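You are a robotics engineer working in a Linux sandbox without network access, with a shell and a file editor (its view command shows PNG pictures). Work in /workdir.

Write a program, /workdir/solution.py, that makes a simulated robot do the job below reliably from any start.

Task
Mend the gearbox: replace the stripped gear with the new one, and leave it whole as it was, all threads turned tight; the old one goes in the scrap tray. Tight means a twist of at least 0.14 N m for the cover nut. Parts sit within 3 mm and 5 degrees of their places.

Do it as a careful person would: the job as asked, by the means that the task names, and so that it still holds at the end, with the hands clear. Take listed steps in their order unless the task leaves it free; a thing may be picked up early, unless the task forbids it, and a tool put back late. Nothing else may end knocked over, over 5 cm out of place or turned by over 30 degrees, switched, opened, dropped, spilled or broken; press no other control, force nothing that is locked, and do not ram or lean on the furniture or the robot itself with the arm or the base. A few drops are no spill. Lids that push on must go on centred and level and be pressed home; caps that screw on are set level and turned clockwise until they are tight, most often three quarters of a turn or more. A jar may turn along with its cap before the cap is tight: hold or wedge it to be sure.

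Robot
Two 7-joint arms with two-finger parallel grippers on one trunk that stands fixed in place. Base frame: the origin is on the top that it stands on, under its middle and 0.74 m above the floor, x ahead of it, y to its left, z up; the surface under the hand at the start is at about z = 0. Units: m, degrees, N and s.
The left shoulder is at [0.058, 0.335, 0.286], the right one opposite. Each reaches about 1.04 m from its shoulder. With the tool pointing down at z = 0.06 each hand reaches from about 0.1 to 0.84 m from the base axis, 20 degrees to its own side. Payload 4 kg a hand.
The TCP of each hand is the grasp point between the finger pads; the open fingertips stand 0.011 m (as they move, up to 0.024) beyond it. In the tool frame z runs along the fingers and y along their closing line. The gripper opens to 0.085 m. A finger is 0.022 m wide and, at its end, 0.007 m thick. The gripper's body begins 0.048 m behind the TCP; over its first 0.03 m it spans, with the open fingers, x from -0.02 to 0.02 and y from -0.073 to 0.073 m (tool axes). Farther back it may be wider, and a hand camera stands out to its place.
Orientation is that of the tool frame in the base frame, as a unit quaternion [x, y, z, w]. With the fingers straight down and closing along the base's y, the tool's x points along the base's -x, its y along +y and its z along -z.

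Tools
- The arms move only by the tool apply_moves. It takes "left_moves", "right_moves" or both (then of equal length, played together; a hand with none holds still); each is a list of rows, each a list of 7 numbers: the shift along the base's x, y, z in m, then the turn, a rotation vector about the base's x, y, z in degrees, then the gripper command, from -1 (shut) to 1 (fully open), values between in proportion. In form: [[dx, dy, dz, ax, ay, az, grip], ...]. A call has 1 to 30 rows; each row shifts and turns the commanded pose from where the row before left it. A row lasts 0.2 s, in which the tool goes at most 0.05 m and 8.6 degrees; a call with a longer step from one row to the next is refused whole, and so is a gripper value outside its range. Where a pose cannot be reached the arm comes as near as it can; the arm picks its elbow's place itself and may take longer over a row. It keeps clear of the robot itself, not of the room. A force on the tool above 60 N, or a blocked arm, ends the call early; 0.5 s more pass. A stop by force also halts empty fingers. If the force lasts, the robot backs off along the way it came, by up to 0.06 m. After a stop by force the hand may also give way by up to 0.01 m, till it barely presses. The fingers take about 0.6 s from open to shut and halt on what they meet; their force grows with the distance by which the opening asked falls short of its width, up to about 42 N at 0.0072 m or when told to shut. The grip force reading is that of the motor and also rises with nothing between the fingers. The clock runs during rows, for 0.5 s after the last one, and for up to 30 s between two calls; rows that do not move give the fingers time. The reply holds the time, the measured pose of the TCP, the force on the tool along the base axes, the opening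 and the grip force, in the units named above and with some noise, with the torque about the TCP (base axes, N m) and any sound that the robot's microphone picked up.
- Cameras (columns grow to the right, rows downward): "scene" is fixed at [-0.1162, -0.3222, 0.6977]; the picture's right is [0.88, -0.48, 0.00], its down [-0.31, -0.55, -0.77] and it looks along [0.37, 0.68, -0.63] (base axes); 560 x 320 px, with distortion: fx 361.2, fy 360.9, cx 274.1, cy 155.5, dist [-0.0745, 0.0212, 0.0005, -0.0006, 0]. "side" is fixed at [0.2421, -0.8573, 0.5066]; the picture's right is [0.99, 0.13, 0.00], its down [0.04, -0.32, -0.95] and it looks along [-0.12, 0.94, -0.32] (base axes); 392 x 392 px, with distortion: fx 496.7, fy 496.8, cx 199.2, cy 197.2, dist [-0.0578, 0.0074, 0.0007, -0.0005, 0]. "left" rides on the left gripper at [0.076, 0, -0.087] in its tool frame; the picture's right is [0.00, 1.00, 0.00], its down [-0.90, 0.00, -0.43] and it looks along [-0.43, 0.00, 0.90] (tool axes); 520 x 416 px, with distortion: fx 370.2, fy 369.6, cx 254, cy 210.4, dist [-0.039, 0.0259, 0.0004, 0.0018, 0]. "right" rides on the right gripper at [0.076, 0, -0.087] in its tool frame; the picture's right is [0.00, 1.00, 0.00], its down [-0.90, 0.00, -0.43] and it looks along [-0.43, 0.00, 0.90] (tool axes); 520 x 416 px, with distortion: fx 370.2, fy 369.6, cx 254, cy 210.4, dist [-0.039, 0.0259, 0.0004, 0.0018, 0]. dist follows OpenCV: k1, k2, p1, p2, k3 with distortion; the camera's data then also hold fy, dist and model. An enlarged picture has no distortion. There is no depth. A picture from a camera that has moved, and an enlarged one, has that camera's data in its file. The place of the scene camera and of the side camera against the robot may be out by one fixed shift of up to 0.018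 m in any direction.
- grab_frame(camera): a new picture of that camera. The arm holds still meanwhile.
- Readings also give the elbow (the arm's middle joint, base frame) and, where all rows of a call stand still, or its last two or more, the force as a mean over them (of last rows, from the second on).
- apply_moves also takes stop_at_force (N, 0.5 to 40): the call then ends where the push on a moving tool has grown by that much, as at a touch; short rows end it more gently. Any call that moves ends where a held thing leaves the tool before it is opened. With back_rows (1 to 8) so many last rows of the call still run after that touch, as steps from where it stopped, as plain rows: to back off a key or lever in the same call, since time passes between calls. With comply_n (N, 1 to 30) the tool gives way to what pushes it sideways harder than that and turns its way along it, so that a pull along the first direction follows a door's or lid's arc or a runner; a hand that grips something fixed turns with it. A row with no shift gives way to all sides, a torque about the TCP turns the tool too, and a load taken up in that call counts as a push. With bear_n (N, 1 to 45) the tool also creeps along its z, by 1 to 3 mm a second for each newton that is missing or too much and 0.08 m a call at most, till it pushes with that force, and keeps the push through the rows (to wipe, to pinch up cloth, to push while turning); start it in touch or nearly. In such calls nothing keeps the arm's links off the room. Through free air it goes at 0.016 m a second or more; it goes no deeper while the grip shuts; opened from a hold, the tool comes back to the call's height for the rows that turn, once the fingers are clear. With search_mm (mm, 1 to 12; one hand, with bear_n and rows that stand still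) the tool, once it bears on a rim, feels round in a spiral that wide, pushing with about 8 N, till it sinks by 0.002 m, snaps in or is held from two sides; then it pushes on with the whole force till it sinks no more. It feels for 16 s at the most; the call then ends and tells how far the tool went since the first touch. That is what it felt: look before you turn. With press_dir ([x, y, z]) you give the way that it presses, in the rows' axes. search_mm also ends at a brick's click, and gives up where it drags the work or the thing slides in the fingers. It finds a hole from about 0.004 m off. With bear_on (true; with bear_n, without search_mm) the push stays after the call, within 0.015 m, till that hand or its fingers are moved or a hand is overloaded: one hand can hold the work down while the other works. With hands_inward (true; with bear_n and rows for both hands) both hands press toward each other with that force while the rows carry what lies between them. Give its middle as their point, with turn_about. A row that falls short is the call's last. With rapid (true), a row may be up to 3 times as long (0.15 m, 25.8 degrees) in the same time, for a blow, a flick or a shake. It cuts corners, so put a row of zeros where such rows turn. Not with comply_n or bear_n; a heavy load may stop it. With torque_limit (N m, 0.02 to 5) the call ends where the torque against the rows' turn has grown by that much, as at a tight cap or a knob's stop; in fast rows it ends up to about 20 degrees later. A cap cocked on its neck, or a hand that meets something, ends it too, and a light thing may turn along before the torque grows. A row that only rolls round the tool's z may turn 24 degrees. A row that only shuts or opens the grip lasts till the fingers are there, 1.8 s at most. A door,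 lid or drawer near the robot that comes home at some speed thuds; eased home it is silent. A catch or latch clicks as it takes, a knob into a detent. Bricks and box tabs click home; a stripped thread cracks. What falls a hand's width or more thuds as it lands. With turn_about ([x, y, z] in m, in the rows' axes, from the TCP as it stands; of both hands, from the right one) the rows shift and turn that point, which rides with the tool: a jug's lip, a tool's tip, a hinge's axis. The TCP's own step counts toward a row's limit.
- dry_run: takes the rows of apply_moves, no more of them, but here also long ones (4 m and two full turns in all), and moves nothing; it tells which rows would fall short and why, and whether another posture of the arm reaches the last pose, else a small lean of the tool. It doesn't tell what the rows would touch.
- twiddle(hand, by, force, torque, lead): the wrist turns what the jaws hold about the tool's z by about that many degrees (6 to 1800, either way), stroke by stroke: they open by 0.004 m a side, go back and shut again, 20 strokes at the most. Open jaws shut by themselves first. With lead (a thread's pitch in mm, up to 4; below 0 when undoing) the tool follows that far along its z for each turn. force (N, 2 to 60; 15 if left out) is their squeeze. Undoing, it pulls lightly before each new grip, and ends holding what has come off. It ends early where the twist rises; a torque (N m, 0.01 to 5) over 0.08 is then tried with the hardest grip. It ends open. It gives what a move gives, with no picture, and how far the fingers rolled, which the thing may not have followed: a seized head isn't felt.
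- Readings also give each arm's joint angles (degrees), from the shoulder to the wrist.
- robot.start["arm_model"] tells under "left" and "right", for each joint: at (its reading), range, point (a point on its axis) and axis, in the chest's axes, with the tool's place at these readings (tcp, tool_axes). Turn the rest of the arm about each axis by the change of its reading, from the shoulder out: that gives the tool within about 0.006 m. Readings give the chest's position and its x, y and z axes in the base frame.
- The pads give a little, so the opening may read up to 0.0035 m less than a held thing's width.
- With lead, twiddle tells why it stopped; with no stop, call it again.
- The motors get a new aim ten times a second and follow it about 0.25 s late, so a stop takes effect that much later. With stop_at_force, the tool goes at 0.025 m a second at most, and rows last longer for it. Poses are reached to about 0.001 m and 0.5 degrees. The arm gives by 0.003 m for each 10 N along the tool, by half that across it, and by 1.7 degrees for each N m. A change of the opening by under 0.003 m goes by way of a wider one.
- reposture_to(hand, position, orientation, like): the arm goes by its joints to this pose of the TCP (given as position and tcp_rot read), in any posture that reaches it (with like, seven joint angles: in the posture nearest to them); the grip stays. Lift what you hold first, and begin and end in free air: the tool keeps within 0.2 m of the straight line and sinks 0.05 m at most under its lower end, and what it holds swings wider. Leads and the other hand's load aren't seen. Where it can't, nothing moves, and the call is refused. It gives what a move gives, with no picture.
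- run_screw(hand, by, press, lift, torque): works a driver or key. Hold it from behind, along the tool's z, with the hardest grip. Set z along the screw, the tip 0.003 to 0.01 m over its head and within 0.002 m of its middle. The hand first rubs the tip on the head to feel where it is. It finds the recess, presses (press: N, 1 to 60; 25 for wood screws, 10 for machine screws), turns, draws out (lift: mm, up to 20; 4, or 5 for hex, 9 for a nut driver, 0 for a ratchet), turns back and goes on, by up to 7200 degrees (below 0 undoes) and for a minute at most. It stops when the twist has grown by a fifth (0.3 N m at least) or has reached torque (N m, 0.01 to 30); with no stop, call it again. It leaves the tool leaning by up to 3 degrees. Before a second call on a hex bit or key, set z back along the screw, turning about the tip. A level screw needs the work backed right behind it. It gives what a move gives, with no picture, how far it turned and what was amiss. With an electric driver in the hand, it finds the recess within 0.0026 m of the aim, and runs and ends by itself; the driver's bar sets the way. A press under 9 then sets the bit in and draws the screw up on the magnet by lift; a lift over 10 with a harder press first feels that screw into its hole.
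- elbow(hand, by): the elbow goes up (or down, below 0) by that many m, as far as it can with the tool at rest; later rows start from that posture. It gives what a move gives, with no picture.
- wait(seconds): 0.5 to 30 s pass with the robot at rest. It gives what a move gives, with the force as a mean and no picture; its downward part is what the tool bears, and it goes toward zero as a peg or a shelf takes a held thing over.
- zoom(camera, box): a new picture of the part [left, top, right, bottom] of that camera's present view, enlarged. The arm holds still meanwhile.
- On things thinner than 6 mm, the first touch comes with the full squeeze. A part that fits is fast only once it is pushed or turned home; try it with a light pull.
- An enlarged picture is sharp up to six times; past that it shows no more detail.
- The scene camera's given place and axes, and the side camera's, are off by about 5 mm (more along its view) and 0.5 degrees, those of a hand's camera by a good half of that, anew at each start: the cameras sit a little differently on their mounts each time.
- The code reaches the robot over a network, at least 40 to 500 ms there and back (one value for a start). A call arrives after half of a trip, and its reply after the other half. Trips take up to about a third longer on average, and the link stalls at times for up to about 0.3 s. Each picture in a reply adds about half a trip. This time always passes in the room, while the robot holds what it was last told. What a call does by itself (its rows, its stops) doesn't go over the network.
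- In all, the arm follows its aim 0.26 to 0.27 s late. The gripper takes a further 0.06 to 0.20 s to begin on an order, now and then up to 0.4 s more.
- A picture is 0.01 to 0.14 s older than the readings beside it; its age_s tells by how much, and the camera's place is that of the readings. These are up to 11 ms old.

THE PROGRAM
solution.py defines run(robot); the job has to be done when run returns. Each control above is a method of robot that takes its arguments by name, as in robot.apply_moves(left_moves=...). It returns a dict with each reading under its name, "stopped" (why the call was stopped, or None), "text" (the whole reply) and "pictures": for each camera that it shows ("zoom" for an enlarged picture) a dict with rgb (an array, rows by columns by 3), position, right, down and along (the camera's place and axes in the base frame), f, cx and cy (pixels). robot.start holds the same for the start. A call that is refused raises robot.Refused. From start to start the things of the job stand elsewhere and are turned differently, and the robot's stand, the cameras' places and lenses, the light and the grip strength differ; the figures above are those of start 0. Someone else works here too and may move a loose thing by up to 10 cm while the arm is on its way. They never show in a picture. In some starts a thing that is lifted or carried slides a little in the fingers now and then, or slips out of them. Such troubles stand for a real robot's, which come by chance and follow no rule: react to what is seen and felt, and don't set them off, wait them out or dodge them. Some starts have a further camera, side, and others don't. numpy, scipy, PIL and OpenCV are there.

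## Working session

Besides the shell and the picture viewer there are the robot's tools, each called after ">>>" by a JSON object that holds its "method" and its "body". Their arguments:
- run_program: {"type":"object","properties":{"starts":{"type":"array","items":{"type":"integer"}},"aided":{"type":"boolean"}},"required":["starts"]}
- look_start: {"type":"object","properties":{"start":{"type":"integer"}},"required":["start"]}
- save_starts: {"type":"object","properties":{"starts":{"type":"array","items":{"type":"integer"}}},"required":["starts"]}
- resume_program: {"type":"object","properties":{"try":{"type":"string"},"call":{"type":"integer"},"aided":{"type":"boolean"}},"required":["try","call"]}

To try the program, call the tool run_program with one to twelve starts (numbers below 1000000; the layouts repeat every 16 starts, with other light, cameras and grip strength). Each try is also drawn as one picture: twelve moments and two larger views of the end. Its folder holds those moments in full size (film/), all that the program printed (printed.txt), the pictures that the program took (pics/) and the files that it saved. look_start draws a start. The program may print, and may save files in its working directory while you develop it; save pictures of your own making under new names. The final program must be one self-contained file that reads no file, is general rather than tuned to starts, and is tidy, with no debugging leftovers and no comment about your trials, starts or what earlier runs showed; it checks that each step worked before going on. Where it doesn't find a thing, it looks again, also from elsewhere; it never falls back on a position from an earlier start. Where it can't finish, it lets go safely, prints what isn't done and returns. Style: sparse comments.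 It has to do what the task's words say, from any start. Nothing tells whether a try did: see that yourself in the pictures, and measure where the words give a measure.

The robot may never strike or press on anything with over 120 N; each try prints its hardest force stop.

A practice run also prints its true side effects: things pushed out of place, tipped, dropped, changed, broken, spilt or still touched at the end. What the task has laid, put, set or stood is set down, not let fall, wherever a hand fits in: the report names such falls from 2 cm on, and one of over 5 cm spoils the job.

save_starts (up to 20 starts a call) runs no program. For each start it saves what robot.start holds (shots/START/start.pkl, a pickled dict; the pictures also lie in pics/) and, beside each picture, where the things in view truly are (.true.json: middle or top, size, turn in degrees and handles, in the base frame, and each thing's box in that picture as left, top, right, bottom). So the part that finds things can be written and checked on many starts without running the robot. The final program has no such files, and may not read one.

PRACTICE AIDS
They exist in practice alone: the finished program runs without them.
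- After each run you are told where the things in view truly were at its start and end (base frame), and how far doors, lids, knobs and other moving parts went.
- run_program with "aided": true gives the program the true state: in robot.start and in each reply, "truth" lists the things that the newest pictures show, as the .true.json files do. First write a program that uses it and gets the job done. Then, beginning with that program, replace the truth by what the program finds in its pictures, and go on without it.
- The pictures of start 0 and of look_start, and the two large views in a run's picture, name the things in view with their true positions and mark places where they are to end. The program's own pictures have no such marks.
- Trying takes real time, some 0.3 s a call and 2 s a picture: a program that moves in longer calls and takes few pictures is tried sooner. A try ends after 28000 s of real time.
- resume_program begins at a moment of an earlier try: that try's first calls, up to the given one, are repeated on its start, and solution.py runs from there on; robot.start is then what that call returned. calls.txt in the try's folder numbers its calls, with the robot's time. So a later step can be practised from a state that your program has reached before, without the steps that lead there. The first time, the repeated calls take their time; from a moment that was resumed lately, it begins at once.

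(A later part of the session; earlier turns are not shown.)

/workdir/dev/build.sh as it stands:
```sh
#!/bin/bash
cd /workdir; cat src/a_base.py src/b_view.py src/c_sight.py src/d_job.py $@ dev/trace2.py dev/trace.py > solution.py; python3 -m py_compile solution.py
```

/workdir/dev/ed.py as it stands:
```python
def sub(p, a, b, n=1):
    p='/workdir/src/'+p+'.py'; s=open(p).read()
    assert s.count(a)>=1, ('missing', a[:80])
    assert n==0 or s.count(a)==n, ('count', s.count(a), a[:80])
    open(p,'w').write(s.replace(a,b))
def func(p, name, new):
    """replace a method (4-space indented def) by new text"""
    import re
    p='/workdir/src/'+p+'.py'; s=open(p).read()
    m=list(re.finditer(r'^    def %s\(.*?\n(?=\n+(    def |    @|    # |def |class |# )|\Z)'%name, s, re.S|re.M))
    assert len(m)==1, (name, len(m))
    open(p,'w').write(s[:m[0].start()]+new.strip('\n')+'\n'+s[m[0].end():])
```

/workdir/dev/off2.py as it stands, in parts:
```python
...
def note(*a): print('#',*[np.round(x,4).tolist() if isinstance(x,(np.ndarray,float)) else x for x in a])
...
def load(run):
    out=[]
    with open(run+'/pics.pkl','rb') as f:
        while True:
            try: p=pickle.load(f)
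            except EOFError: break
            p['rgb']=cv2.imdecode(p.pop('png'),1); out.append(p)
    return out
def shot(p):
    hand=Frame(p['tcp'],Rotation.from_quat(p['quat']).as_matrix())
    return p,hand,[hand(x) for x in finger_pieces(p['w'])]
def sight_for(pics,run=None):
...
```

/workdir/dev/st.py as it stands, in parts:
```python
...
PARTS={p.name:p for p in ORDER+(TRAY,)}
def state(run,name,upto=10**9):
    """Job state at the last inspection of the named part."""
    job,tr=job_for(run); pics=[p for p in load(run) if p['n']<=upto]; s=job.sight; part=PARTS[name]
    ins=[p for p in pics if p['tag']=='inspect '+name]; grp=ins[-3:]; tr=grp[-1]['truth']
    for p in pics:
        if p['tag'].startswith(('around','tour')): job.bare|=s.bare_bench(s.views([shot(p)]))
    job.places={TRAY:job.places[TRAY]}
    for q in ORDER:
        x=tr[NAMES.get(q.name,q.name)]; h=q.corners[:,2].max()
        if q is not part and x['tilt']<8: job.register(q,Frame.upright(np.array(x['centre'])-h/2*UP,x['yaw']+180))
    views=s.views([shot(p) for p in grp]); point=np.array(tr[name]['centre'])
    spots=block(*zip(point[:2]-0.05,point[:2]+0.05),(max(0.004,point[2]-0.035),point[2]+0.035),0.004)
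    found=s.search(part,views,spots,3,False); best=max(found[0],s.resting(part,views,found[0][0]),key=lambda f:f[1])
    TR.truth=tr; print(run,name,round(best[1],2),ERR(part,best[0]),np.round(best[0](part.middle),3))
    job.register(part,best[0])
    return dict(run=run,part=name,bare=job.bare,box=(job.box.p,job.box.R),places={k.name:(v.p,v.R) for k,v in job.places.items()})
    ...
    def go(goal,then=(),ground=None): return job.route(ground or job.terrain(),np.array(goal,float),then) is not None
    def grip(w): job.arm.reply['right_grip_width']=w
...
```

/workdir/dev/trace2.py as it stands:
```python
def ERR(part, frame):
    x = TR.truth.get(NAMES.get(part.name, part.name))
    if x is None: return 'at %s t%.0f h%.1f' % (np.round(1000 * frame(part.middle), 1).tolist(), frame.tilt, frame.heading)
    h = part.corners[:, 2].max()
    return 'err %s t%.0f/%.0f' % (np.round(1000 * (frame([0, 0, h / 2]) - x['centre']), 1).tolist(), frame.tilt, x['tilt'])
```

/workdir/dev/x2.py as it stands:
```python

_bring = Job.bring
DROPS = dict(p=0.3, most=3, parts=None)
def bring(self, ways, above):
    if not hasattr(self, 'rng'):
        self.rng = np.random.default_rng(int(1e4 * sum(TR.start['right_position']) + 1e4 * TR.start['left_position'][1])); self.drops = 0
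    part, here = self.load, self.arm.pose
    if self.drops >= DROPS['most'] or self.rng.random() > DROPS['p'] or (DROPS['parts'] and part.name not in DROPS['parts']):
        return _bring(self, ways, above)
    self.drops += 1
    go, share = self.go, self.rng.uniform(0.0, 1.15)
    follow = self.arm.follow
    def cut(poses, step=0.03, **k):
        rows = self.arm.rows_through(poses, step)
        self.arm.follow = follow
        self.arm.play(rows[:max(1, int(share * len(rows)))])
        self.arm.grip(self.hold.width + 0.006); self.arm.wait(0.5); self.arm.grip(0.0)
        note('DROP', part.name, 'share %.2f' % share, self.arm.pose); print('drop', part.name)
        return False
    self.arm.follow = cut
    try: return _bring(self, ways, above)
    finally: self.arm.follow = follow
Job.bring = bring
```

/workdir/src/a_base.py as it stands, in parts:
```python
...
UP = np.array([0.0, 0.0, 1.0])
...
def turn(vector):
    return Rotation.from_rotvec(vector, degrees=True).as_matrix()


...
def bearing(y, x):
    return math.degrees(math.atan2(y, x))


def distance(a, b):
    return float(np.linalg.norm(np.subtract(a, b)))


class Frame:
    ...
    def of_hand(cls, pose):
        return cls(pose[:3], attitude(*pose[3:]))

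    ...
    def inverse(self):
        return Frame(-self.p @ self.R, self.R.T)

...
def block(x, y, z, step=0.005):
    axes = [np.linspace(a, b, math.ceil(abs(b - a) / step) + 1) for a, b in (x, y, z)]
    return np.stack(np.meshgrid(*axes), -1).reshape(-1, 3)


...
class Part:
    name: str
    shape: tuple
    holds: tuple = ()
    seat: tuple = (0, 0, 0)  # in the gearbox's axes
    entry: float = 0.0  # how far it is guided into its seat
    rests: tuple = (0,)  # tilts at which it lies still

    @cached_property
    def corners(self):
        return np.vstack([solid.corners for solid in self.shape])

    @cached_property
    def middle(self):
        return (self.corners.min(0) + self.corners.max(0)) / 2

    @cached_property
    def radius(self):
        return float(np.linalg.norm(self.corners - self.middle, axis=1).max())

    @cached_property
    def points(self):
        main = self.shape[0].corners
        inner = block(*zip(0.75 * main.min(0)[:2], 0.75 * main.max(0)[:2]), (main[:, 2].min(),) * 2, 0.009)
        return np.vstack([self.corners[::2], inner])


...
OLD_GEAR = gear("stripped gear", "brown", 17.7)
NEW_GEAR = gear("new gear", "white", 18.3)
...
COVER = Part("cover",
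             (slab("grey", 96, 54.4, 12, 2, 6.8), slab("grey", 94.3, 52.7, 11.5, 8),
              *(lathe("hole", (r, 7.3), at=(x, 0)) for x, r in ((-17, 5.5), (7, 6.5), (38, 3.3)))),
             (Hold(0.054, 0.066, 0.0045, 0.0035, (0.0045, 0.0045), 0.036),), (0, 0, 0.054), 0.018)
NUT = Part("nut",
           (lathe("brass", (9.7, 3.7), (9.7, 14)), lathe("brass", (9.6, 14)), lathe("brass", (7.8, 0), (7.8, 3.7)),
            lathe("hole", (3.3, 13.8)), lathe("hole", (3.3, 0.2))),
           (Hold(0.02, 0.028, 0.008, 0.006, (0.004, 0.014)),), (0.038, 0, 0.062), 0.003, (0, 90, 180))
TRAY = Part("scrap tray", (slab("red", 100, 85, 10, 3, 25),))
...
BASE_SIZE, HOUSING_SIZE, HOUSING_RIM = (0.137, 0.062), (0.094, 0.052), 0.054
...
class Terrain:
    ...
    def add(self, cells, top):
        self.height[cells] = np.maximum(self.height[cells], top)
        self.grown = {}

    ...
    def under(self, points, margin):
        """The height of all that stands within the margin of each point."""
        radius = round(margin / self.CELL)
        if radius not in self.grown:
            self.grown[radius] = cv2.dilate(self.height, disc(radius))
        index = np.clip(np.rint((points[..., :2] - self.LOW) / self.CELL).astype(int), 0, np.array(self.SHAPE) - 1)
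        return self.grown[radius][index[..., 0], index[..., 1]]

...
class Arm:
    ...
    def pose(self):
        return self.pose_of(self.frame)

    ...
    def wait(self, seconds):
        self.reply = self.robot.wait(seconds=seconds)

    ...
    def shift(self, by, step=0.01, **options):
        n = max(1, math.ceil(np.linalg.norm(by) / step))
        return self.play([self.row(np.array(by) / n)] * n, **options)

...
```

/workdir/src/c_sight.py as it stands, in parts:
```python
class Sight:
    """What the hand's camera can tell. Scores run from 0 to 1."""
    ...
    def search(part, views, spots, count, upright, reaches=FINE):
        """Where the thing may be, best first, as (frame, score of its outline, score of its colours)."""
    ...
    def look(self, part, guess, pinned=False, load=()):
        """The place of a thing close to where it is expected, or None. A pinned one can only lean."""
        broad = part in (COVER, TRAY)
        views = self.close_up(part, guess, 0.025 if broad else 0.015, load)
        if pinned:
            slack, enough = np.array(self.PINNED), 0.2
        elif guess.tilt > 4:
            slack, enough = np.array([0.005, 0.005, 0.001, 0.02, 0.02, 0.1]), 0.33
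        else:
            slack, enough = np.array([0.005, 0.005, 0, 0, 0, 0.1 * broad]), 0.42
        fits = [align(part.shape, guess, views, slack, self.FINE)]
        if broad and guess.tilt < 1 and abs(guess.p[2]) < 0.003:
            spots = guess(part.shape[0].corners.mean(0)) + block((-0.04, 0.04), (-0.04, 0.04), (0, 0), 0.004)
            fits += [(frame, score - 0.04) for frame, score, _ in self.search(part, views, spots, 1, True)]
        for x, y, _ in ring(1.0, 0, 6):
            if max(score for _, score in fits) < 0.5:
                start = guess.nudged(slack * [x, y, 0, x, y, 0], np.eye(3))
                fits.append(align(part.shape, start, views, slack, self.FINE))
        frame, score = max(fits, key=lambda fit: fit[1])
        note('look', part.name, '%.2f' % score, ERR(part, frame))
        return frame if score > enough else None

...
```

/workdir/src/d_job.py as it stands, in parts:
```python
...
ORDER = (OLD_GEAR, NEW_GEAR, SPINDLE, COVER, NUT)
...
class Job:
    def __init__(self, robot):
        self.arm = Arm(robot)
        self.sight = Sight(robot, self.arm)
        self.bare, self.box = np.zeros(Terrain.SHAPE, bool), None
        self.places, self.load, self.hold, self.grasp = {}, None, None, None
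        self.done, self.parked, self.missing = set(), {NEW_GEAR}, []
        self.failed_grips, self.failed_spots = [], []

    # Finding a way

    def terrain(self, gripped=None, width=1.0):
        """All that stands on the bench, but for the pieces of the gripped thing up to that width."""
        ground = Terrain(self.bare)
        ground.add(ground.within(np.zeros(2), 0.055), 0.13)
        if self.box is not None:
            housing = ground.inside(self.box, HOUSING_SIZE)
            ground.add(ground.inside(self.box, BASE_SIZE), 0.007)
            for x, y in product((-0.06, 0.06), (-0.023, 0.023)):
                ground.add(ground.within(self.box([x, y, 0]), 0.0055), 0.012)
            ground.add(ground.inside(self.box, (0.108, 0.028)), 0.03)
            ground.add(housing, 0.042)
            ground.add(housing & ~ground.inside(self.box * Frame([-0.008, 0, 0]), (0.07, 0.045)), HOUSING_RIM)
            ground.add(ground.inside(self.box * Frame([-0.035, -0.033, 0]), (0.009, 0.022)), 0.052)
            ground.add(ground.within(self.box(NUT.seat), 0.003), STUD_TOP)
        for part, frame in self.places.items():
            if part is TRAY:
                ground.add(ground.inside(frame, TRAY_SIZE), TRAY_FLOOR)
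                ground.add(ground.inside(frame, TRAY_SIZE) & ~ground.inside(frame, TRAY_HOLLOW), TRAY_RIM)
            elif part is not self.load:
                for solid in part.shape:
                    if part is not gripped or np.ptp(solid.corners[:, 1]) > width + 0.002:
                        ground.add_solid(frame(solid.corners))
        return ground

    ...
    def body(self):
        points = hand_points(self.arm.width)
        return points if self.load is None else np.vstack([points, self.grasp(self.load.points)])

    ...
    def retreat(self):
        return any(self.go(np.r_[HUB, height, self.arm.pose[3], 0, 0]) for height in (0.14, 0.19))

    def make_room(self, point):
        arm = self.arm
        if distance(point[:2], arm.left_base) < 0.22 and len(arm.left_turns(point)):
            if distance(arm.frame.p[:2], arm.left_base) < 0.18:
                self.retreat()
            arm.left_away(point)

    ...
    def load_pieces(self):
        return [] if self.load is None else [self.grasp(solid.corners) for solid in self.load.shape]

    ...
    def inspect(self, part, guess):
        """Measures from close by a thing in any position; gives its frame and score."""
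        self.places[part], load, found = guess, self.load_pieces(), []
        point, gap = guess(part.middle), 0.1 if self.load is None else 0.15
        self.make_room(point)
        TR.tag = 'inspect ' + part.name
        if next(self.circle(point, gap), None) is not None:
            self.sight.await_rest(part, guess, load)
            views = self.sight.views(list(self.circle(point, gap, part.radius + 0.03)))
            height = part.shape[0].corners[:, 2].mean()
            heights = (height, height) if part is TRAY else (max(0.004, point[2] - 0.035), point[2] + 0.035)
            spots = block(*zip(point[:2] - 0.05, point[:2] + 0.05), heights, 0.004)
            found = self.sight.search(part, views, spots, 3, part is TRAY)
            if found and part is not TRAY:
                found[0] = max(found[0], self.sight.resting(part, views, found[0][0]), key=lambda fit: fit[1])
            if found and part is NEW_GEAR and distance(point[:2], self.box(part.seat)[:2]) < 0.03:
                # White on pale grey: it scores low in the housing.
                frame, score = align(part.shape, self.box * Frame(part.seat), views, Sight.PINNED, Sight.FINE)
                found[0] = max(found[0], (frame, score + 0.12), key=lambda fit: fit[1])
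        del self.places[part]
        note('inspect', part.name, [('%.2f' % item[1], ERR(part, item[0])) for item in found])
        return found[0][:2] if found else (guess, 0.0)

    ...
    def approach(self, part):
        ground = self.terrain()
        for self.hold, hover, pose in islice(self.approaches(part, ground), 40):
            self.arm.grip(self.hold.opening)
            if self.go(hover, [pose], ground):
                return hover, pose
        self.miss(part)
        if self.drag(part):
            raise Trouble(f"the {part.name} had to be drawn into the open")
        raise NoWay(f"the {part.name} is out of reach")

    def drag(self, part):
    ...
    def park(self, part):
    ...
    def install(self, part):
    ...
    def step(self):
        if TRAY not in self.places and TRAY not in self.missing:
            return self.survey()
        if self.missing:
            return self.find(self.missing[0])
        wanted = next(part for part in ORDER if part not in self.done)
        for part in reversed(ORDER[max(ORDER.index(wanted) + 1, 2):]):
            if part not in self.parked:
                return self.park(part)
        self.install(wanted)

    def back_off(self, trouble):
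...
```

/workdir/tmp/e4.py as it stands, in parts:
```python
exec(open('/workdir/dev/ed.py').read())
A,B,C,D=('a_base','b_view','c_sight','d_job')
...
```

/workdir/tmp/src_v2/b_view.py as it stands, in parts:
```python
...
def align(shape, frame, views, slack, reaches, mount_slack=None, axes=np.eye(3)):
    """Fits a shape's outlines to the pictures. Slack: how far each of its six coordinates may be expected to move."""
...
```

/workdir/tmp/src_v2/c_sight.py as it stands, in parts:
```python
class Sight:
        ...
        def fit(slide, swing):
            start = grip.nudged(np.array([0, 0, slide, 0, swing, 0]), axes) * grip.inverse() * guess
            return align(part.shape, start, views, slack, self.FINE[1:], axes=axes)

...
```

```bash
cd /workdir; ls runs | tail -5; cat runs/038_start31/log.txt | grep -v " dry " | sed 's/M\[[^]]*\]//' | cut -c1-210 | sed -n '18,100p'
```

```text
035_start41
036_start41
037_start29
038_start31
039_start28
21 app20 t529.1 [200.8 160.5 291.2] y-105.1 l8.0 F[0.4, 0.1, -0.8]  w85.2 g0  forme[213, -192, 20] y-88 t0 
22 pic tour
# guesses [('0.27 0.43', 'err [-1.8, 0.7, -6.6] t73/90'), ('0.27 0.43', 'err [-2.5, -0.1, -7.5] t90/90'), ('0.23 0.41', 'err [14.3, 25.9, -5.2] t97/90'), ('0.22 0.41', 'err [13.6, 25.8, -4.7] t99/90')]
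24 app10 t537.6 [127.7 -12.2 107.0] y-90.2 l0.2 F[0.3, 0.0, -0.4]  w85.2 g0  forme[37, -192, 20] y-92 t0 coil [384, -360, 133] y-90 t0 
25 pic inspect nut
26 pic inspect nut
27 wai t540.4 [128.1 -11.7 107.5] y-90.2 l0.2 F[-0.2, 0.7, -0.3]  w85.2 g0 seco=2 
28 pic inspect nut
# rest area 62.7001
29 wai t543.0 [128.1 -11.7 107.5] y-90.2 l0.2 F[0.1, -0.2, -0.7]  w85.2 g0 seco=2 
30 pic inspect nut
# rest area 0.0
32 app2 t544.6 [128.9 -12.6 107.2] y-90.2 l0.2 F[-0.5, -0.3, 0.7]  w85.2 g0  
33 pic inspect nut
35 app13 t548.0 [99.9 16.6 106.8] y-179.9 l-0.3 F[-0.2, -0.2, -0.6]  w85.2 g0  forme[213, -192, 20] y-88 t0 
36 pic inspect nut
38 app24 t553.6 [159.4 17.3 107.7] y0.0 l-0.2 F[0.3, 0.3, 0.0]  w85.2 g0  forme[37, -192, 20] y-92 t0 
39 pic inspect nut
# inspect nut [('0.63', 'err [-1.1, 0.5, -7.4] t180/90'), ('0.33', 'err [17.9, 9.9, -8.8] t81/90'), ('0.31', 'err [2.4, 28.5, -5.7] t89/90')]
# == pick nut
40 app1 t560.5 [159.4 17.0 107.7] y-0.1 l-0.2 F[-0.5, -1.1, -0.2]  w28.7 g0  
42 app13 t563.8 [123.8 42.1 80.8] y-75.2 l-34.7 F[0.0, -0.4, -0.4]  w28.7 g0  forme[213, -192, 20] y-88 t0 
43 app6 t565.8 [124.9 39.3 54.4] y-74.7 l-35.2 F[-0.2, -1.2, 0.6]  w28.7 g1 stop=4 strip[145, 45, 25] y-74 t51 stopped in row 6 (right hand): the force on the tool changed by as much as was asked; the commanded
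# TROUBLE the hand was stopped on its way
44 app1 t566.8 [124.9 39.3 54.4] y-74.7 l-35.2 F[0.0, -1.2, 1.1]  w36.4 g0  strip[145, 45, 25] y-73 t52 
45 app8 t569.0 [124.8 41.2 89.1] y-74.7 l-35.1 F[-0.1, 0.7, -0.4]  w36.4 g0 stop=10 strip[143, 41, 24] y-76 t37 
# == pick nut
46 app1 t572.4 [124.7 41.0 89.9] y-74.7 l-35.1 F[0.6, 0.2, -0.3]  w28.3 g0  
48 app2 t573.5 [124.1 40.4 79.6] y-75.3 l-35.2 F[-0.2, 0.2, 0.1]  w28.3 g0  
49 app6 t575.6 [123.3 39.9 55.6] y-75.2 l-34.8 F[-0.5, 0.0, 1.8]  w28.3 g0 stop=4 strip[145, 44, 25] y-71 t47 tray[130, 23, 13] y-67 t0 stopped in row 6 (right hand): the force on the tool changed by as much as
# TROUBLE the hand was stopped on its way
50 app1 t576.5 [123.3 39.9 55.7] y-75.2 l-34.8 F[-0.5, -0.6, 0.1]  w36.2 g0  strip[148, 45, 26] y-60 t54 
51 app8 t578.7 [122.6 40.1 90.9] y-75.2 l-34.8 F[-0.2, -0.2, -0.2]  w36.2 g0 stop=10 strip[144, 41, 24] y-68 t37 
# == pick nut
52 app1 t582.9 [122.3 40.2 90.7] y-74.9 l-34.8 F[0.4, 0.0, 0.5]  w28.4 g0  
54 app3 t584.1 [124.0 39.7 80.5] y-75.1 l-35.0 F[-0.4, 1.0, 0.5]  w28.4 g0  
55 app6 t586.1 [124.0 41.2 55.5] y-75.0 l-35.1 F[-0.3, 0.1, 0.9]  w28.4 g0 stop=4 strip[146, 45, 25] y-61 t51 stopped in row 6 (right hand): the force on the tool changed by as much as was asked; the commanded 
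# TROUBLE the hand was stopped on its way
56 app1 t587.1 [124.0 41.3 55.6] y-75.0 l-35.1 F[0.3, -0.5, 0.9]  w36.6 g0  strip[149, 46, 26] y-52 t56 
57 app8 t589.3 [123.8 41.2 91.0] y-75.0 l-35.1 F[0.6, 0.1, 0.3]  w36.6 g0 stop=10 strip[145, 41, 24] y-62 t37 
# == pick nut
58 app1 t593.0 [123.9 40.9 91.0] y-75.0 l-34.9 F[0.4, 0.1, -0.6]  w28.4 g0  
60 app2 t594.0 [124.7 40.8 81.0] y-75.1 l-35.0 F[0.2, 1.0, 0.4]  w28.4 g0  
61 app6 t596.0 [123.2 40.7 55.8] y-75.0 l-35.0 F[-0.4, 0.2, 1.2]  w28.4 g0 stop=4 strip[146, 44, 25] y-57 t48 stopped in row 6 (right hand): the force on the tool changed by as much as was asked; the commanded 
# TROUBLE the hand was stopped on its way
62 app1 t597.0 [123.1 40.8 55.9] y-75.0 l-35.0 F[0.3, -0.7, 0.8]  w36.3 g0  strip[148, 46, 26] y-47 t54 
63 app8 t599.1 [122.9 41.3 90.3] y-75.0 l-34.9 F[0.5, -1.3, 0.2]  w36.3 g0 stop=10 strip[145, 40, 24] y-57 t37 
# == pick nut
64 app1 t602.8 [122.9 41.3 90.0] y-75.0 l-35.0 F[0.2, 1.0, -0.1]  w28.3 g0  
66 app2 t603.9 [123.8 40.4 81.8] y-75.0 l-35.0 F[0.6, -0.2, 0.8]  w28.3 g0  
67 app6 t605.8 [123.7 40.2 55.6] y-74.9 l-35.0 F[-0.9, -0.5, 0.5]  w28.3 g0 stop=4 strip[146, 44, 25] y-53 t48 stopped in row 6 (right hand): the force on the tool changed by as much as was asked; the commanded
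# TROUBLE the hand was stopped on its way
68 app1 t606.8 [123.6 40.2 55.8] y-75.1 l-35.0 F[-0.4, 0.5, 1.1]  w36.4 g0  strip[148, 45, 25] y-43 t52 
69 app8 t609.0 [124.0 40.0 92.1] y-74.9 l-35.0 F[-0.1, 0.6, -0.3]  w36.4 g0 stop=10 nut[130, 16, 14] y53 t90 strip[146, 40, 24] y-53 t37 
# == pick nut
70 app1 t612.4 [124.1 40.0 91.7] y-74.9 l-35.0 F[-0.1, 0.3, 0.4]  w28.2 g0  
72 app3 t613.7 [124.7 41.3 81.1] y-75.0 l-34.9 F[0.0, -0.1, 0.0]  w28.2 g0  
73 app6 t615.7 [122.8 40.9 54.8] y-75.0 l-35.0 F[0.7, -0.6, 1.1]  w28.2 g0 stop=4 strip[147, 45, 25] y-47 t50 stopped in row 6 (right hand): the force on the tool changed by as much as was asked; the commanded 
# TROUBLE the hand was stopped on its way
74 app1 t616.7 [122.9 41.0 54.9] y-75.0 l-35.0 F[-0.5, -0.1, 0.8]  w36.4 g0  nut[131, 17, 14] y53 t90 strip[150, 46, 26] y-44 t55 
75 app8 t618.9 [121.9 41.8 90.0] y-74.9 l-34.9 F[0.5, 0.4, -0.2]  w36.4 g0 stop=10 strip[156, 34, 24] y-50 t37 
# == pick nut
76 app1 t622.3 [121.9 41.7 89.7] y-75.0 l-35.0 F[0.2, -0.2, 0.2]  w28.4 g0  
78 app3 t623.5 [124.7 39.6 81.4] y-75.0 l-35.0 F[-0.7, 0.1, 1.3]  w28.4 g0  
79 app6 t625.3 [124.3 41.1 51.4] y-75.1 l-35.3 F[0.0, -0.3, -0.3]  w28.4 g0 stop=4 
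80 pic look nut
# look nut 0.43 err [-0.3, -7.2, -7.5] t179/90
82 app13 t631.9 [149.8 22.1 80.8] y-150.0 l-35.0 F[0.2, 0.7, 0.5]  w28.4 g0  forme[37, -192, 20] y-92 t0 
83 app6 t633.7 [151.4 21.9 52.2] y-150.0 l-34.9 F[-0.6, 0.1, 0.2]  w28.4 g0 stop=4 strip[152, 38, 24] y-49 t37 
84 pic look nut
# look nut 0.37 err [0.2, -5.0, -7.1] t179/90
85 app1 t635.0 [153.0 23.9 51.9] y-151.2 l-36.2 F[-0.2, -0.8, -0.1]  w28.4 g0  strip[147, 41, 25] y-52 t39 
86 app6 t636.1 [150.4 23.7 48.4] y-151.2 l-36.0 F[-0.9, -0.7, 1.1]  w28.4 g0 stop=4 strip[146, 41, 25] y-55 t40 stopped in row 3 (right hand): the force on the tool changed by as much as was asked; the commande
87 app1 t636.9 [153.0 24.5 52.2] y-150.6 l-36.5 F[0.1, 0.1, -0.7]  w28.4 g0  strip[147, 40, 24] y-58 t37 
# TROUBLE no hold on the nut
88 app1 t637.8 [152.9 24.5 52.1] y-150.6 l-36.5 F[0.2, -0.5, 0.5]  w36.2 g0  strip[145, 42, 25] y-67 t39 
89 app8 t640.0 [153.3 24.8 87.1] y-150.7 l-36.4 F[0.2, 0.3, -0.5]  w36.2 g0 stop=10 strip[144, 42, 24] y-72 t37 
# == pick nut
90 app1 t644.1 [153.2 24.7 87.0] y-150.6 l-36.5 F[-0.6, 0.2, -0.2]  w28.6 g0  
92 app13 t647.4 [143.6 -8.2 80.9] y-240.0 l-34.9 F[-0.6, -0.3, -0.3]  w28.6 g0  
93 app6 t649.1 [143.6 -8.5 52.0] y-239.9 l-35.0 F[0.0, -0.2, 0.1]  w28.6 g0 stop=4 
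94 pic look nut
# look nut 0.50 err [-1.1, 0.8, -6.6] t178/90
```

```bash
cd /workdir; grep "^#" runs/039_start28/log.txt | cut -c1-200 | head; grep -n "def add_solid" -A8 src/a_base.py; sed -n '/SEARCH/,+12p' runs/037_start29/log.txt | sed 's/M\[[^]]*\]//' | cut -c1-260; grep -B14 SEARCH runs/037_start29/log.txt | grep -v " dry "| sed 's/M\[[^]]*\]//' | cut -c1-200
```

```text
# == find nut
# guesses [('0.50 0.55', 'err [-0.7, -0.1, -0.6] t85/90'), ('0.51 0.54', 'err [-1.4, 0.6, -1.0] t85/90'), ('0.36 0.32', 'err [279.3, 35.2, -4.2] t107/90'), ('0.34 0.32', 'err [278.3, 35.1, -3.6] t94/9
# rest area 0.0
# inspect nut [('0.74', 'err [-0.5, 0.1, 0.3] t90/90'), ('0.71', 'err [-0.5, 0.1, 0.9] t91/90'), ('0.50', 'err [-0.4, 1.1, -1.1] t60/90')]
# Traceback (most recent call last):
253:    def add_solid(self, corners):
254-        cells = ((self.XY >= corners[:, :2].min(0)) & (self.XY <= corners[:, :2].max(0))).all(-1)
255-        planes = ConvexHull(np.vstack([corners, corners * [1, 1, 0] - UP])).equations
256-        beyond = self.XY[cells] @ planes[:, :2].T + planes[:, 3]
257-        roof = planes[:, 2] > 0.01
258-        walls = np.abs(planes[:, 2]) <= 0.01
259-        self.add(cells, (-beyond[:, roof] / planes[roof, 2]).min(1) * (beyond[:, walls] <= 0).all(1))
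260-
261-    def under(self, points, margin):
# SEARCH 13.641
154 app2 t507.5 [159.4 201.5 78.5] y-89.9 l-10.6 F[-0.4, 0.5, 0.6]  w12.1 g42 bear=8,sear=4,pres=[0, 0, -1] new g[160, 197, 46] y-154 t0 the right tool went since the first touch: [0.0001, 0.0018, -0.0118] | stopped in row 2 (right hand): it sank and bears aga
# short 1.941
155 app1 t508.5 [159.3 201.5 78.3] y-89.9 l-10.6 F[0.2, -0.3, 0.5]  w22.3 g0  
156 app3 t509.8 [157.9 201.2 108.8] y-89.9 l-10.5 F[0.1, -0.2, -0.2]  w22.3 g0  
157 pic look new gear
# look new gear 0.36 err [-0.2, 0.1, -0.0] t1/0
# == pick spindle
158 dry ok
159 app5 t512.7 [190.4 118.1 140.7] y-89.8 l-0.2 F[0.9, -0.1, 0.5]  w22.3 g0  
160 rep t516.0 [190.5 118.3 140.8] y-89.8 l-0.2 F[0.2, 0.7, -0.1]  w22.3 g0  
161 app1 t521.9 [190.5 118.3 140.8] y-89.8 l-0.2 F[0.0, 0.3, -0.7]  w20.7 g0  
162 dry ok
142 app2 t489.4 [231.9 238.7 59.6] y-79.4 l24.2 F[-0.1, -0.8, -0.2]  w12.1 g42 stop=5 new g[229, 253, 30] y-149 t37 
# == seat new gear
143 rep t491.1 [232.1 238.8 59.5] y-79.4 l24.2 F[0.7, 0.2, -0.7]  w12.1 g42  
145 app8 t493.9 [159.1 199.5 120.8] y-89.9 l-11.3 F[0.5, -1.3, 0.2]  w12.1 g42  new g[159, 195, 88] y-154 t1 forme[37, -192, 20] y-92 t0 
146 pic held new gear
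# held new gear 0.44 err [0.2, 2.1, 2.2] t0/1 change [0.0, -0.0, 0.2]
147 app6 t496.2 [159.2 199.5 91.5] y-89.8 l-11.9 F[-0.2, -0.2, 0.5]  w12.1 g42 stop=4 new g[159, 194, 59] y-154 t1 
148 app1 t497.0 [160.3 200.3 91.7] y-89.8 l-11.9 F[-0.5, 0.1, -1.1]  w12.1 g42  new g[160, 195, 59] y-154 t1 
149 app1 t497.9 [160.2 200.3 91.7] y-89.8 l-11.9 F[0.2, -0.1, -0.4]  w12.1 g42  
150 app1 t498.7 [160.0 198.9 91.9] y-89.8 l-11.9 F[-0.3, -0.6, 0.4]  w12.1 g42  new g[160, 194, 59] y-154 t1 
151 app1 t499.6 [159.3 199.6 91.7] y-89.8 l-11.9 F[-0.3, 0.1, -0.4]  w12.1 g42  new g[159, 194, 59] y-154 t1 
152 app10 t501.0 [159.2 199.2 90.3] y-89.8 l-11.9 F[0.2, 0.1, 0.2]  w12.1 g42 stop=3 new g[159, 194, 58] y-154 t1 stopped in row 4 (right hand): the force on the tool changed by as much as was asked; 
153 app12 t504.0 [159.3 199.7 90.2] y-89.8 l-12.1 F[0.1, -1.3, 6.4]  w12.1 g42 bear=5,comp=1.5,pres=[0, 0, -1] 
# SEARCH 13.641
```

```bash
cd /workdir; cat > tmp/e5.py <<'E'
exec(open('/workdir/dev/ed.py').read())
A,B,C,D=('a_base','b_view','c_sight','d_job')
sub(A,'''    @cached_property
    def middle(self):''','''    @cached_property
    def bodies(self):
        """The solids, without the flat marks on their faces."""
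        return [solid for solid in self.shape if np.ptp(solid.corners[:, 2]) > 0]

    @cached_property
    def middle(self):''')
sub(D,'''                for solid in part.shape:
                    if part is not gripped''','''                for solid in part.bodies:
                    if part is not gripped''')
sub(D,'''        for solid in part.shape:
            footprint''','''        for solid in part.bodies:
            footprint''')
func(C,'resting','''
    def resting(part, views, near, floor):
        """The best fit among the ways in which the part could lie on a floor; these get the benefit of the doubt."""
        anchor, fits = part.shape[0].corners.mean(0), {}
        for rest in part.rests:
            for heading in range(0, 360, 45 if rest % 180 else 360):
                R = turn([0, 0, near.heading + heading]) @ turn([0, rest, 0])
                start = Frame([*(near(anchor) - R @ anchor)[:2], floor - (part.corners @ R[2]).min()], R)
                fits[rest, heading] = align(part.shape, start, views, [0.01, 0.01, 0, 0.005, 0.005, 0.3], Sight.FINE)
        best = max(fits, key=lambda key: fits[key][1])
        frame, score = fits[best]
        # The nut on its head differs only by the faint edge of its collar.
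        if part is NUT and best == (0, 0) and fits[180, 0][1] > score - 0.14:
            frame = fits[180, 0][0]
        return frame, score + 0.03
''')
sub(D,'''        self.places[part], load, found = guess, self.load_pieces(), []
        point, gap = guess(part.middle), 0.1 if self.load is None else 0.15
''','''        point, gap = guess(part.middle), 0.1 if self.load is None else 0.15
        floors = {0.0, float(self.terrain().under(point, 0))}
        self.places[part], load, found = guess, self.load_pieces(), []
''')
sub(D,'''                found[0] = max(found[0], self.sight.resting(part, views, found[0][0]), key=lambda fit: fit[1])
''','''                found[0] = max(found[0], *(self.sight.resting(part, views, found[0][0], floor) for floor in floors),
                               key=lambda fit: fit[1])
''')
sub(C,'''        elif guess.tilt > 4:
''','''        elif min(abs(guess.tilt - rest) for rest in part.rests) > 4:
''')
sub(C,'0.1 * broad]), 0.42','0.1 * (broad or 20 < guess.tilt < 160)]), 0.42')
sub(D,'''            self.arm.grip(self.hold.opening)
            if self.go(hover, [pose], ground):
                return hover, pose
''','''            self.arm.grip(self.hold.opening)
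            try:
                if self.go(hover, [pose], ground):
                    return hover, pose
            except Trouble:
                self.failed_grips.append((part, *pose[3:5]))
                raise
''')
sub(D,'''        for part in reversed(ORDER[max(ORDER.index(wanted) + 1, 2):]):
            if part not in self.parked:
                return self.park(part)
        self.install(wanted)
''','''        stray = wanted is OLD_GEAR and (np.abs(self.box.inverse()(self.places[OLD_GEAR].p)[:2]) > np.divide(HOUSING_SIZE, 2)).any()
        for part in reversed(ORDER[max(ORDER.index(wanted) + 1, 2):]):
            if part not in self.parked and not stray:
                return self.park(part)
        self.install(wanted)
        if wanted is NUT and self.upset:
            self.upset = False
            self.missing += [TRAY, OLD_GEAR]
''')
sub(D,'''        self.failed_grips, self.failed_spots = [], []
''','''        self.failed_grips, self.failed_spots = [], []
        self.upset = False  # the tray may have been struck since the old gear went in
''')
sub(D,'''        arm = self.arm
        if self.load is None and arm.width > 0.004:''','''        arm = self.arm
        self.upset |= OLD_GEAR in self.done and distance(arm.frame.p[:2], self.places[TRAY].p[:2]) < 0.12
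        if self.load is None and arm.width > 0.004:''')
E
python3 tmp/e5.py; sed -i 's/s.resting(part,views,found\[0\]\[0\])/s.resting(part,views,found[0][0],0)/' dev/st.py
cat > dev/t15.py <<'E'
exec(open('/workdir/dev/st.py').read().rsplit("\nif __name__",1)[0])
for run,name,ns,fl in (('035_start28','nut',(128,131,134),0),('035_start28','nut',(590,593,596),0),('035_start40','nut',(312,315,318),0),('035_start40','nut',(644,647,650),0),('035_start36','nut',None,0),('032_start21','nut',None,0),('035_start27','nut',None,0.062),('039_start28','nut',None,0),('038_start31','nut',(33,36,39),0.004),('037_start29','new gear',None,0),('037_start29','spindle',None,0)):
    pics=load('runs/'+run); base='runs/035_'+run[4:] if run>'036' else 'runs/'+run; s=sight_for(load(base),base)
    grp=[p for p in pics if p['n'] in ns] if ns else [p for p in pics if p['tag']=='inspect '+name][-3:]
    views=s.views([shot(p) for p in grp]); TR.truth=grp[-1]['truth']; x=TR.truth[name]; part=PARTS[name]
    spots=block(*zip(np.array(x['centre'][:2])-0.03,np.array(x['centre'][:2])+0.03),(0.004,x['centre'][2]+0.03),0.004)
    near=s.search(part,views,spots,3,False)[0]
    f,sc=s.resting(part,views,near[0],fl); print(run,name,'free %.2f'%near[1],ERR(part,near[0]),'rest %.2f'%sc,ERR(part,f))
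E
python3 dev/t15.py
```

```text
035_start28 nut free 0.79 err [-0.3, -0.2, -3.1] t3/180 rest 0.76 err [-0.3, -0.3, 0.0] t180/180
035_start28 nut free 0.81 err [-0.6, 0.3, -3.3] t1/180 rest 0.77 err [-0.6, 0.2, 0.0] t180/180
035_start40 nut free 0.82 err [-0.1, -0.2, -1.3] t2/180 rest 0.85 err [-0.1, 0.1, -0.0] t0/180
035_start40 nut free 0.81 err [-0.3, -0.1, -2.0] t2/180 rest 0.79 err [-0.3, -0.2, 0.0] t180/180
035_start36 nut free 0.84 err [0.0, -0.3, 1.8] t1/0 rest 0.85 err [-0.0, -0.2, -0.0] t0/0
032_start21 nut free 0.83 err [-0.2, 0.4, 2.8] t2/0 rest 0.79 err [-0.2, 0.3, -0.0] t0/0
035_start27 nut free 0.81 err [-0.5, -0.1, 1.6] t1/0 rest 0.82 err [-0.5, -0.1, -0.0] t0/0
039_start28 nut free 0.71 err [-0.5, 0.1, 1.0] t91/90 rest 0.74 err [-0.5, 0.0, -0.3] t90/90
038_start31 nut free 0.45 err [-1.1, -0.9, 2.8] t98/90 rest 0.54 err [-0.2, -0.4, -0.3] t90/90
037_start29 new gear free 0.35 err [-0.3, 6.8, 5.7] t13/37 rest 0.61 err [0.1, 0.3, 0.7] t37/37
037_start29 spindle free 0.69 err [0.4, 0.5, 1.9] t104/103 rest 0.44 err [2.4, 1.7, 0.7] t104/103
```

```bash
cd /workdir; cat > tmp/e6.py <<'E'
exec(open('/workdir/dev/ed.py').read())
A,B,C,D=('a_base','b_view','c_sight','d_job')
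func(C,'resting','''
    def resting(part, views, near, floor):
        """The best fit among the ways in which the part could lie on a floor; these get the benefit of the doubt."""
        anchor, fits = part.shape[0].corners.mean(0), {}
        first = near.heading if part is COVER else bearing(near.R[1, 2], near.R[0, 2])
        for rest in part.rests:
            for heading in range(0, 360, 45 if rest % 180 else 360):
                R = turn([0, 0, first + heading]) @ turn([0, rest, 0])
                start = Frame([*(near(anchor) - R @ anchor)[:2], floor - (part.corners @ R[2]).min()], R)
                frame, score = align(part.shape, start, views, [0.01, 0.01, 0.0007, 0.01, 0.01, 0.3], Sight.FINE)
                fits[rest, heading] = Frame((start(anchor) - frame(anchor)) * UP) * frame, score
        best = max(fits, key=lambda key: fits[key][1])
        frame, score = fits[best]
        # The nut on its head differs only by the faint edge of its collar.
        if part is NUT and best == (0, 0) and fits[180, 0][1] > score - 0.14:
            return fits[180, 0][0], score + 0.08
        return frame, score + 0.03
''')
E
python3 tmp/e6.py; python3 dev/t15.py
cat > dev/x4.py <<'E'

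_pick = Job.pick
def pick(self, part):
    if part is NEW_GEAR and not getattr(self, 'toppled', False):
        self.toppled = True; arm = self.arm
        rng = np.random.default_rng(int(1e4 * TR.start['right_position'][0] + 1e5 * TR.start['left_position'][0]) + 7)
        home = self.places[part]; _pick(self, part); ground = self.terrain()
        for k in range(200):
            a = rng.uniform(0, 6.28); xy = home.p + rng.uniform(0.03, 0.1) * np.array([np.cos(a), np.sin(a), 0])
            if ground.under(xy, 0.026) > 0 or xy[0] < 0.02: continue
            lean = 80 if rng.random() < 0.7 and k < 150 else 30; yaw = rng.uniform(-290, 70)
            pose = np.r_[xy + [0, 0, 0.05], yaw, lean, 0]
            pose[2] += max(0, 0.008 - ground.gap(Frame.of_hand(pose)(self.body()), 0.006))
            if pose[2] < 0.075 and self.go(pose): break
        arm.grip(0.04); arm.wait(1); self.load = None; self.places[part] = home; self.parked.add(part)
        note('TOPPLED', arm.pose); arm.shift(0.06 * UP); self.retreat(); arm.wait(3)
    return _pick(self, part)
Job.pick = pick
E
sed -i 's/^DROPS = .*/DROPS = dict(p=0.2, most=1, parts=None)/' dev/x2.py; sed -i 's/    part, here = self.load, self.arm.pose/    part = self.load/' dev/x2.py; dev/build.sh dev/x2.py dev/x4.py
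```

```text
035_start28 nut free 0.79 err [-0.3, -0.2, -3.1] t3/180 rest 0.87 err [-0.3, -0.2, -0.0] t180/180
035_start28 nut free 0.81 err [-0.6, 0.3, -3.3] t1/180 rest 0.88 err [-0.6, 0.3, -0.0] t180/180
035_start40 nut free 0.82 err [-0.1, -0.2, -1.3] t2/180 rest 0.90 err [-0.1, -0.2, -0.0] t180/180
035_start40 nut free 0.81 err [-0.3, -0.1, -2.0] t2/180 rest 0.88 err [-0.3, -0.1, -0.0] t180/180
035_start36 nut free 0.84 err [0.0, -0.3, 1.8] t1/0 rest 0.87 err [0.1, -0.3, 0.0] t0/0
032_start21 nut free 0.83 err [-0.2, 0.4, 2.8] t2/0 rest 0.85 err [-0.2, 0.5, 0.0] t0/0
035_start27 nut free 0.81 err [-0.5, -0.1, 1.6] t1/0 rest 0.84 err [-0.4, -0.1, 0.0] t0/0
039_start28 nut free 0.71 err [-0.5, 0.1, 1.0] t91/90 rest 0.74 err [-0.5, 0.1, -0.3] t90/90
038_start31 nut free 0.45 err [-1.1, -0.9, 2.8] t98/90 rest 0.54 err [-0.3, -0.6, -0.3] t90/90
037_start29 new gear free 0.35 err [-0.3, 6.8, 5.7] t13/37 rest 0.65 err [0.2, 0.4, 0.7] t37/37
037_start29 spindle free 0.69 err [0.4, 0.5, 1.9] t104/103 rest 0.72 err [0.4, 0.5, 0.5] t104/103
```

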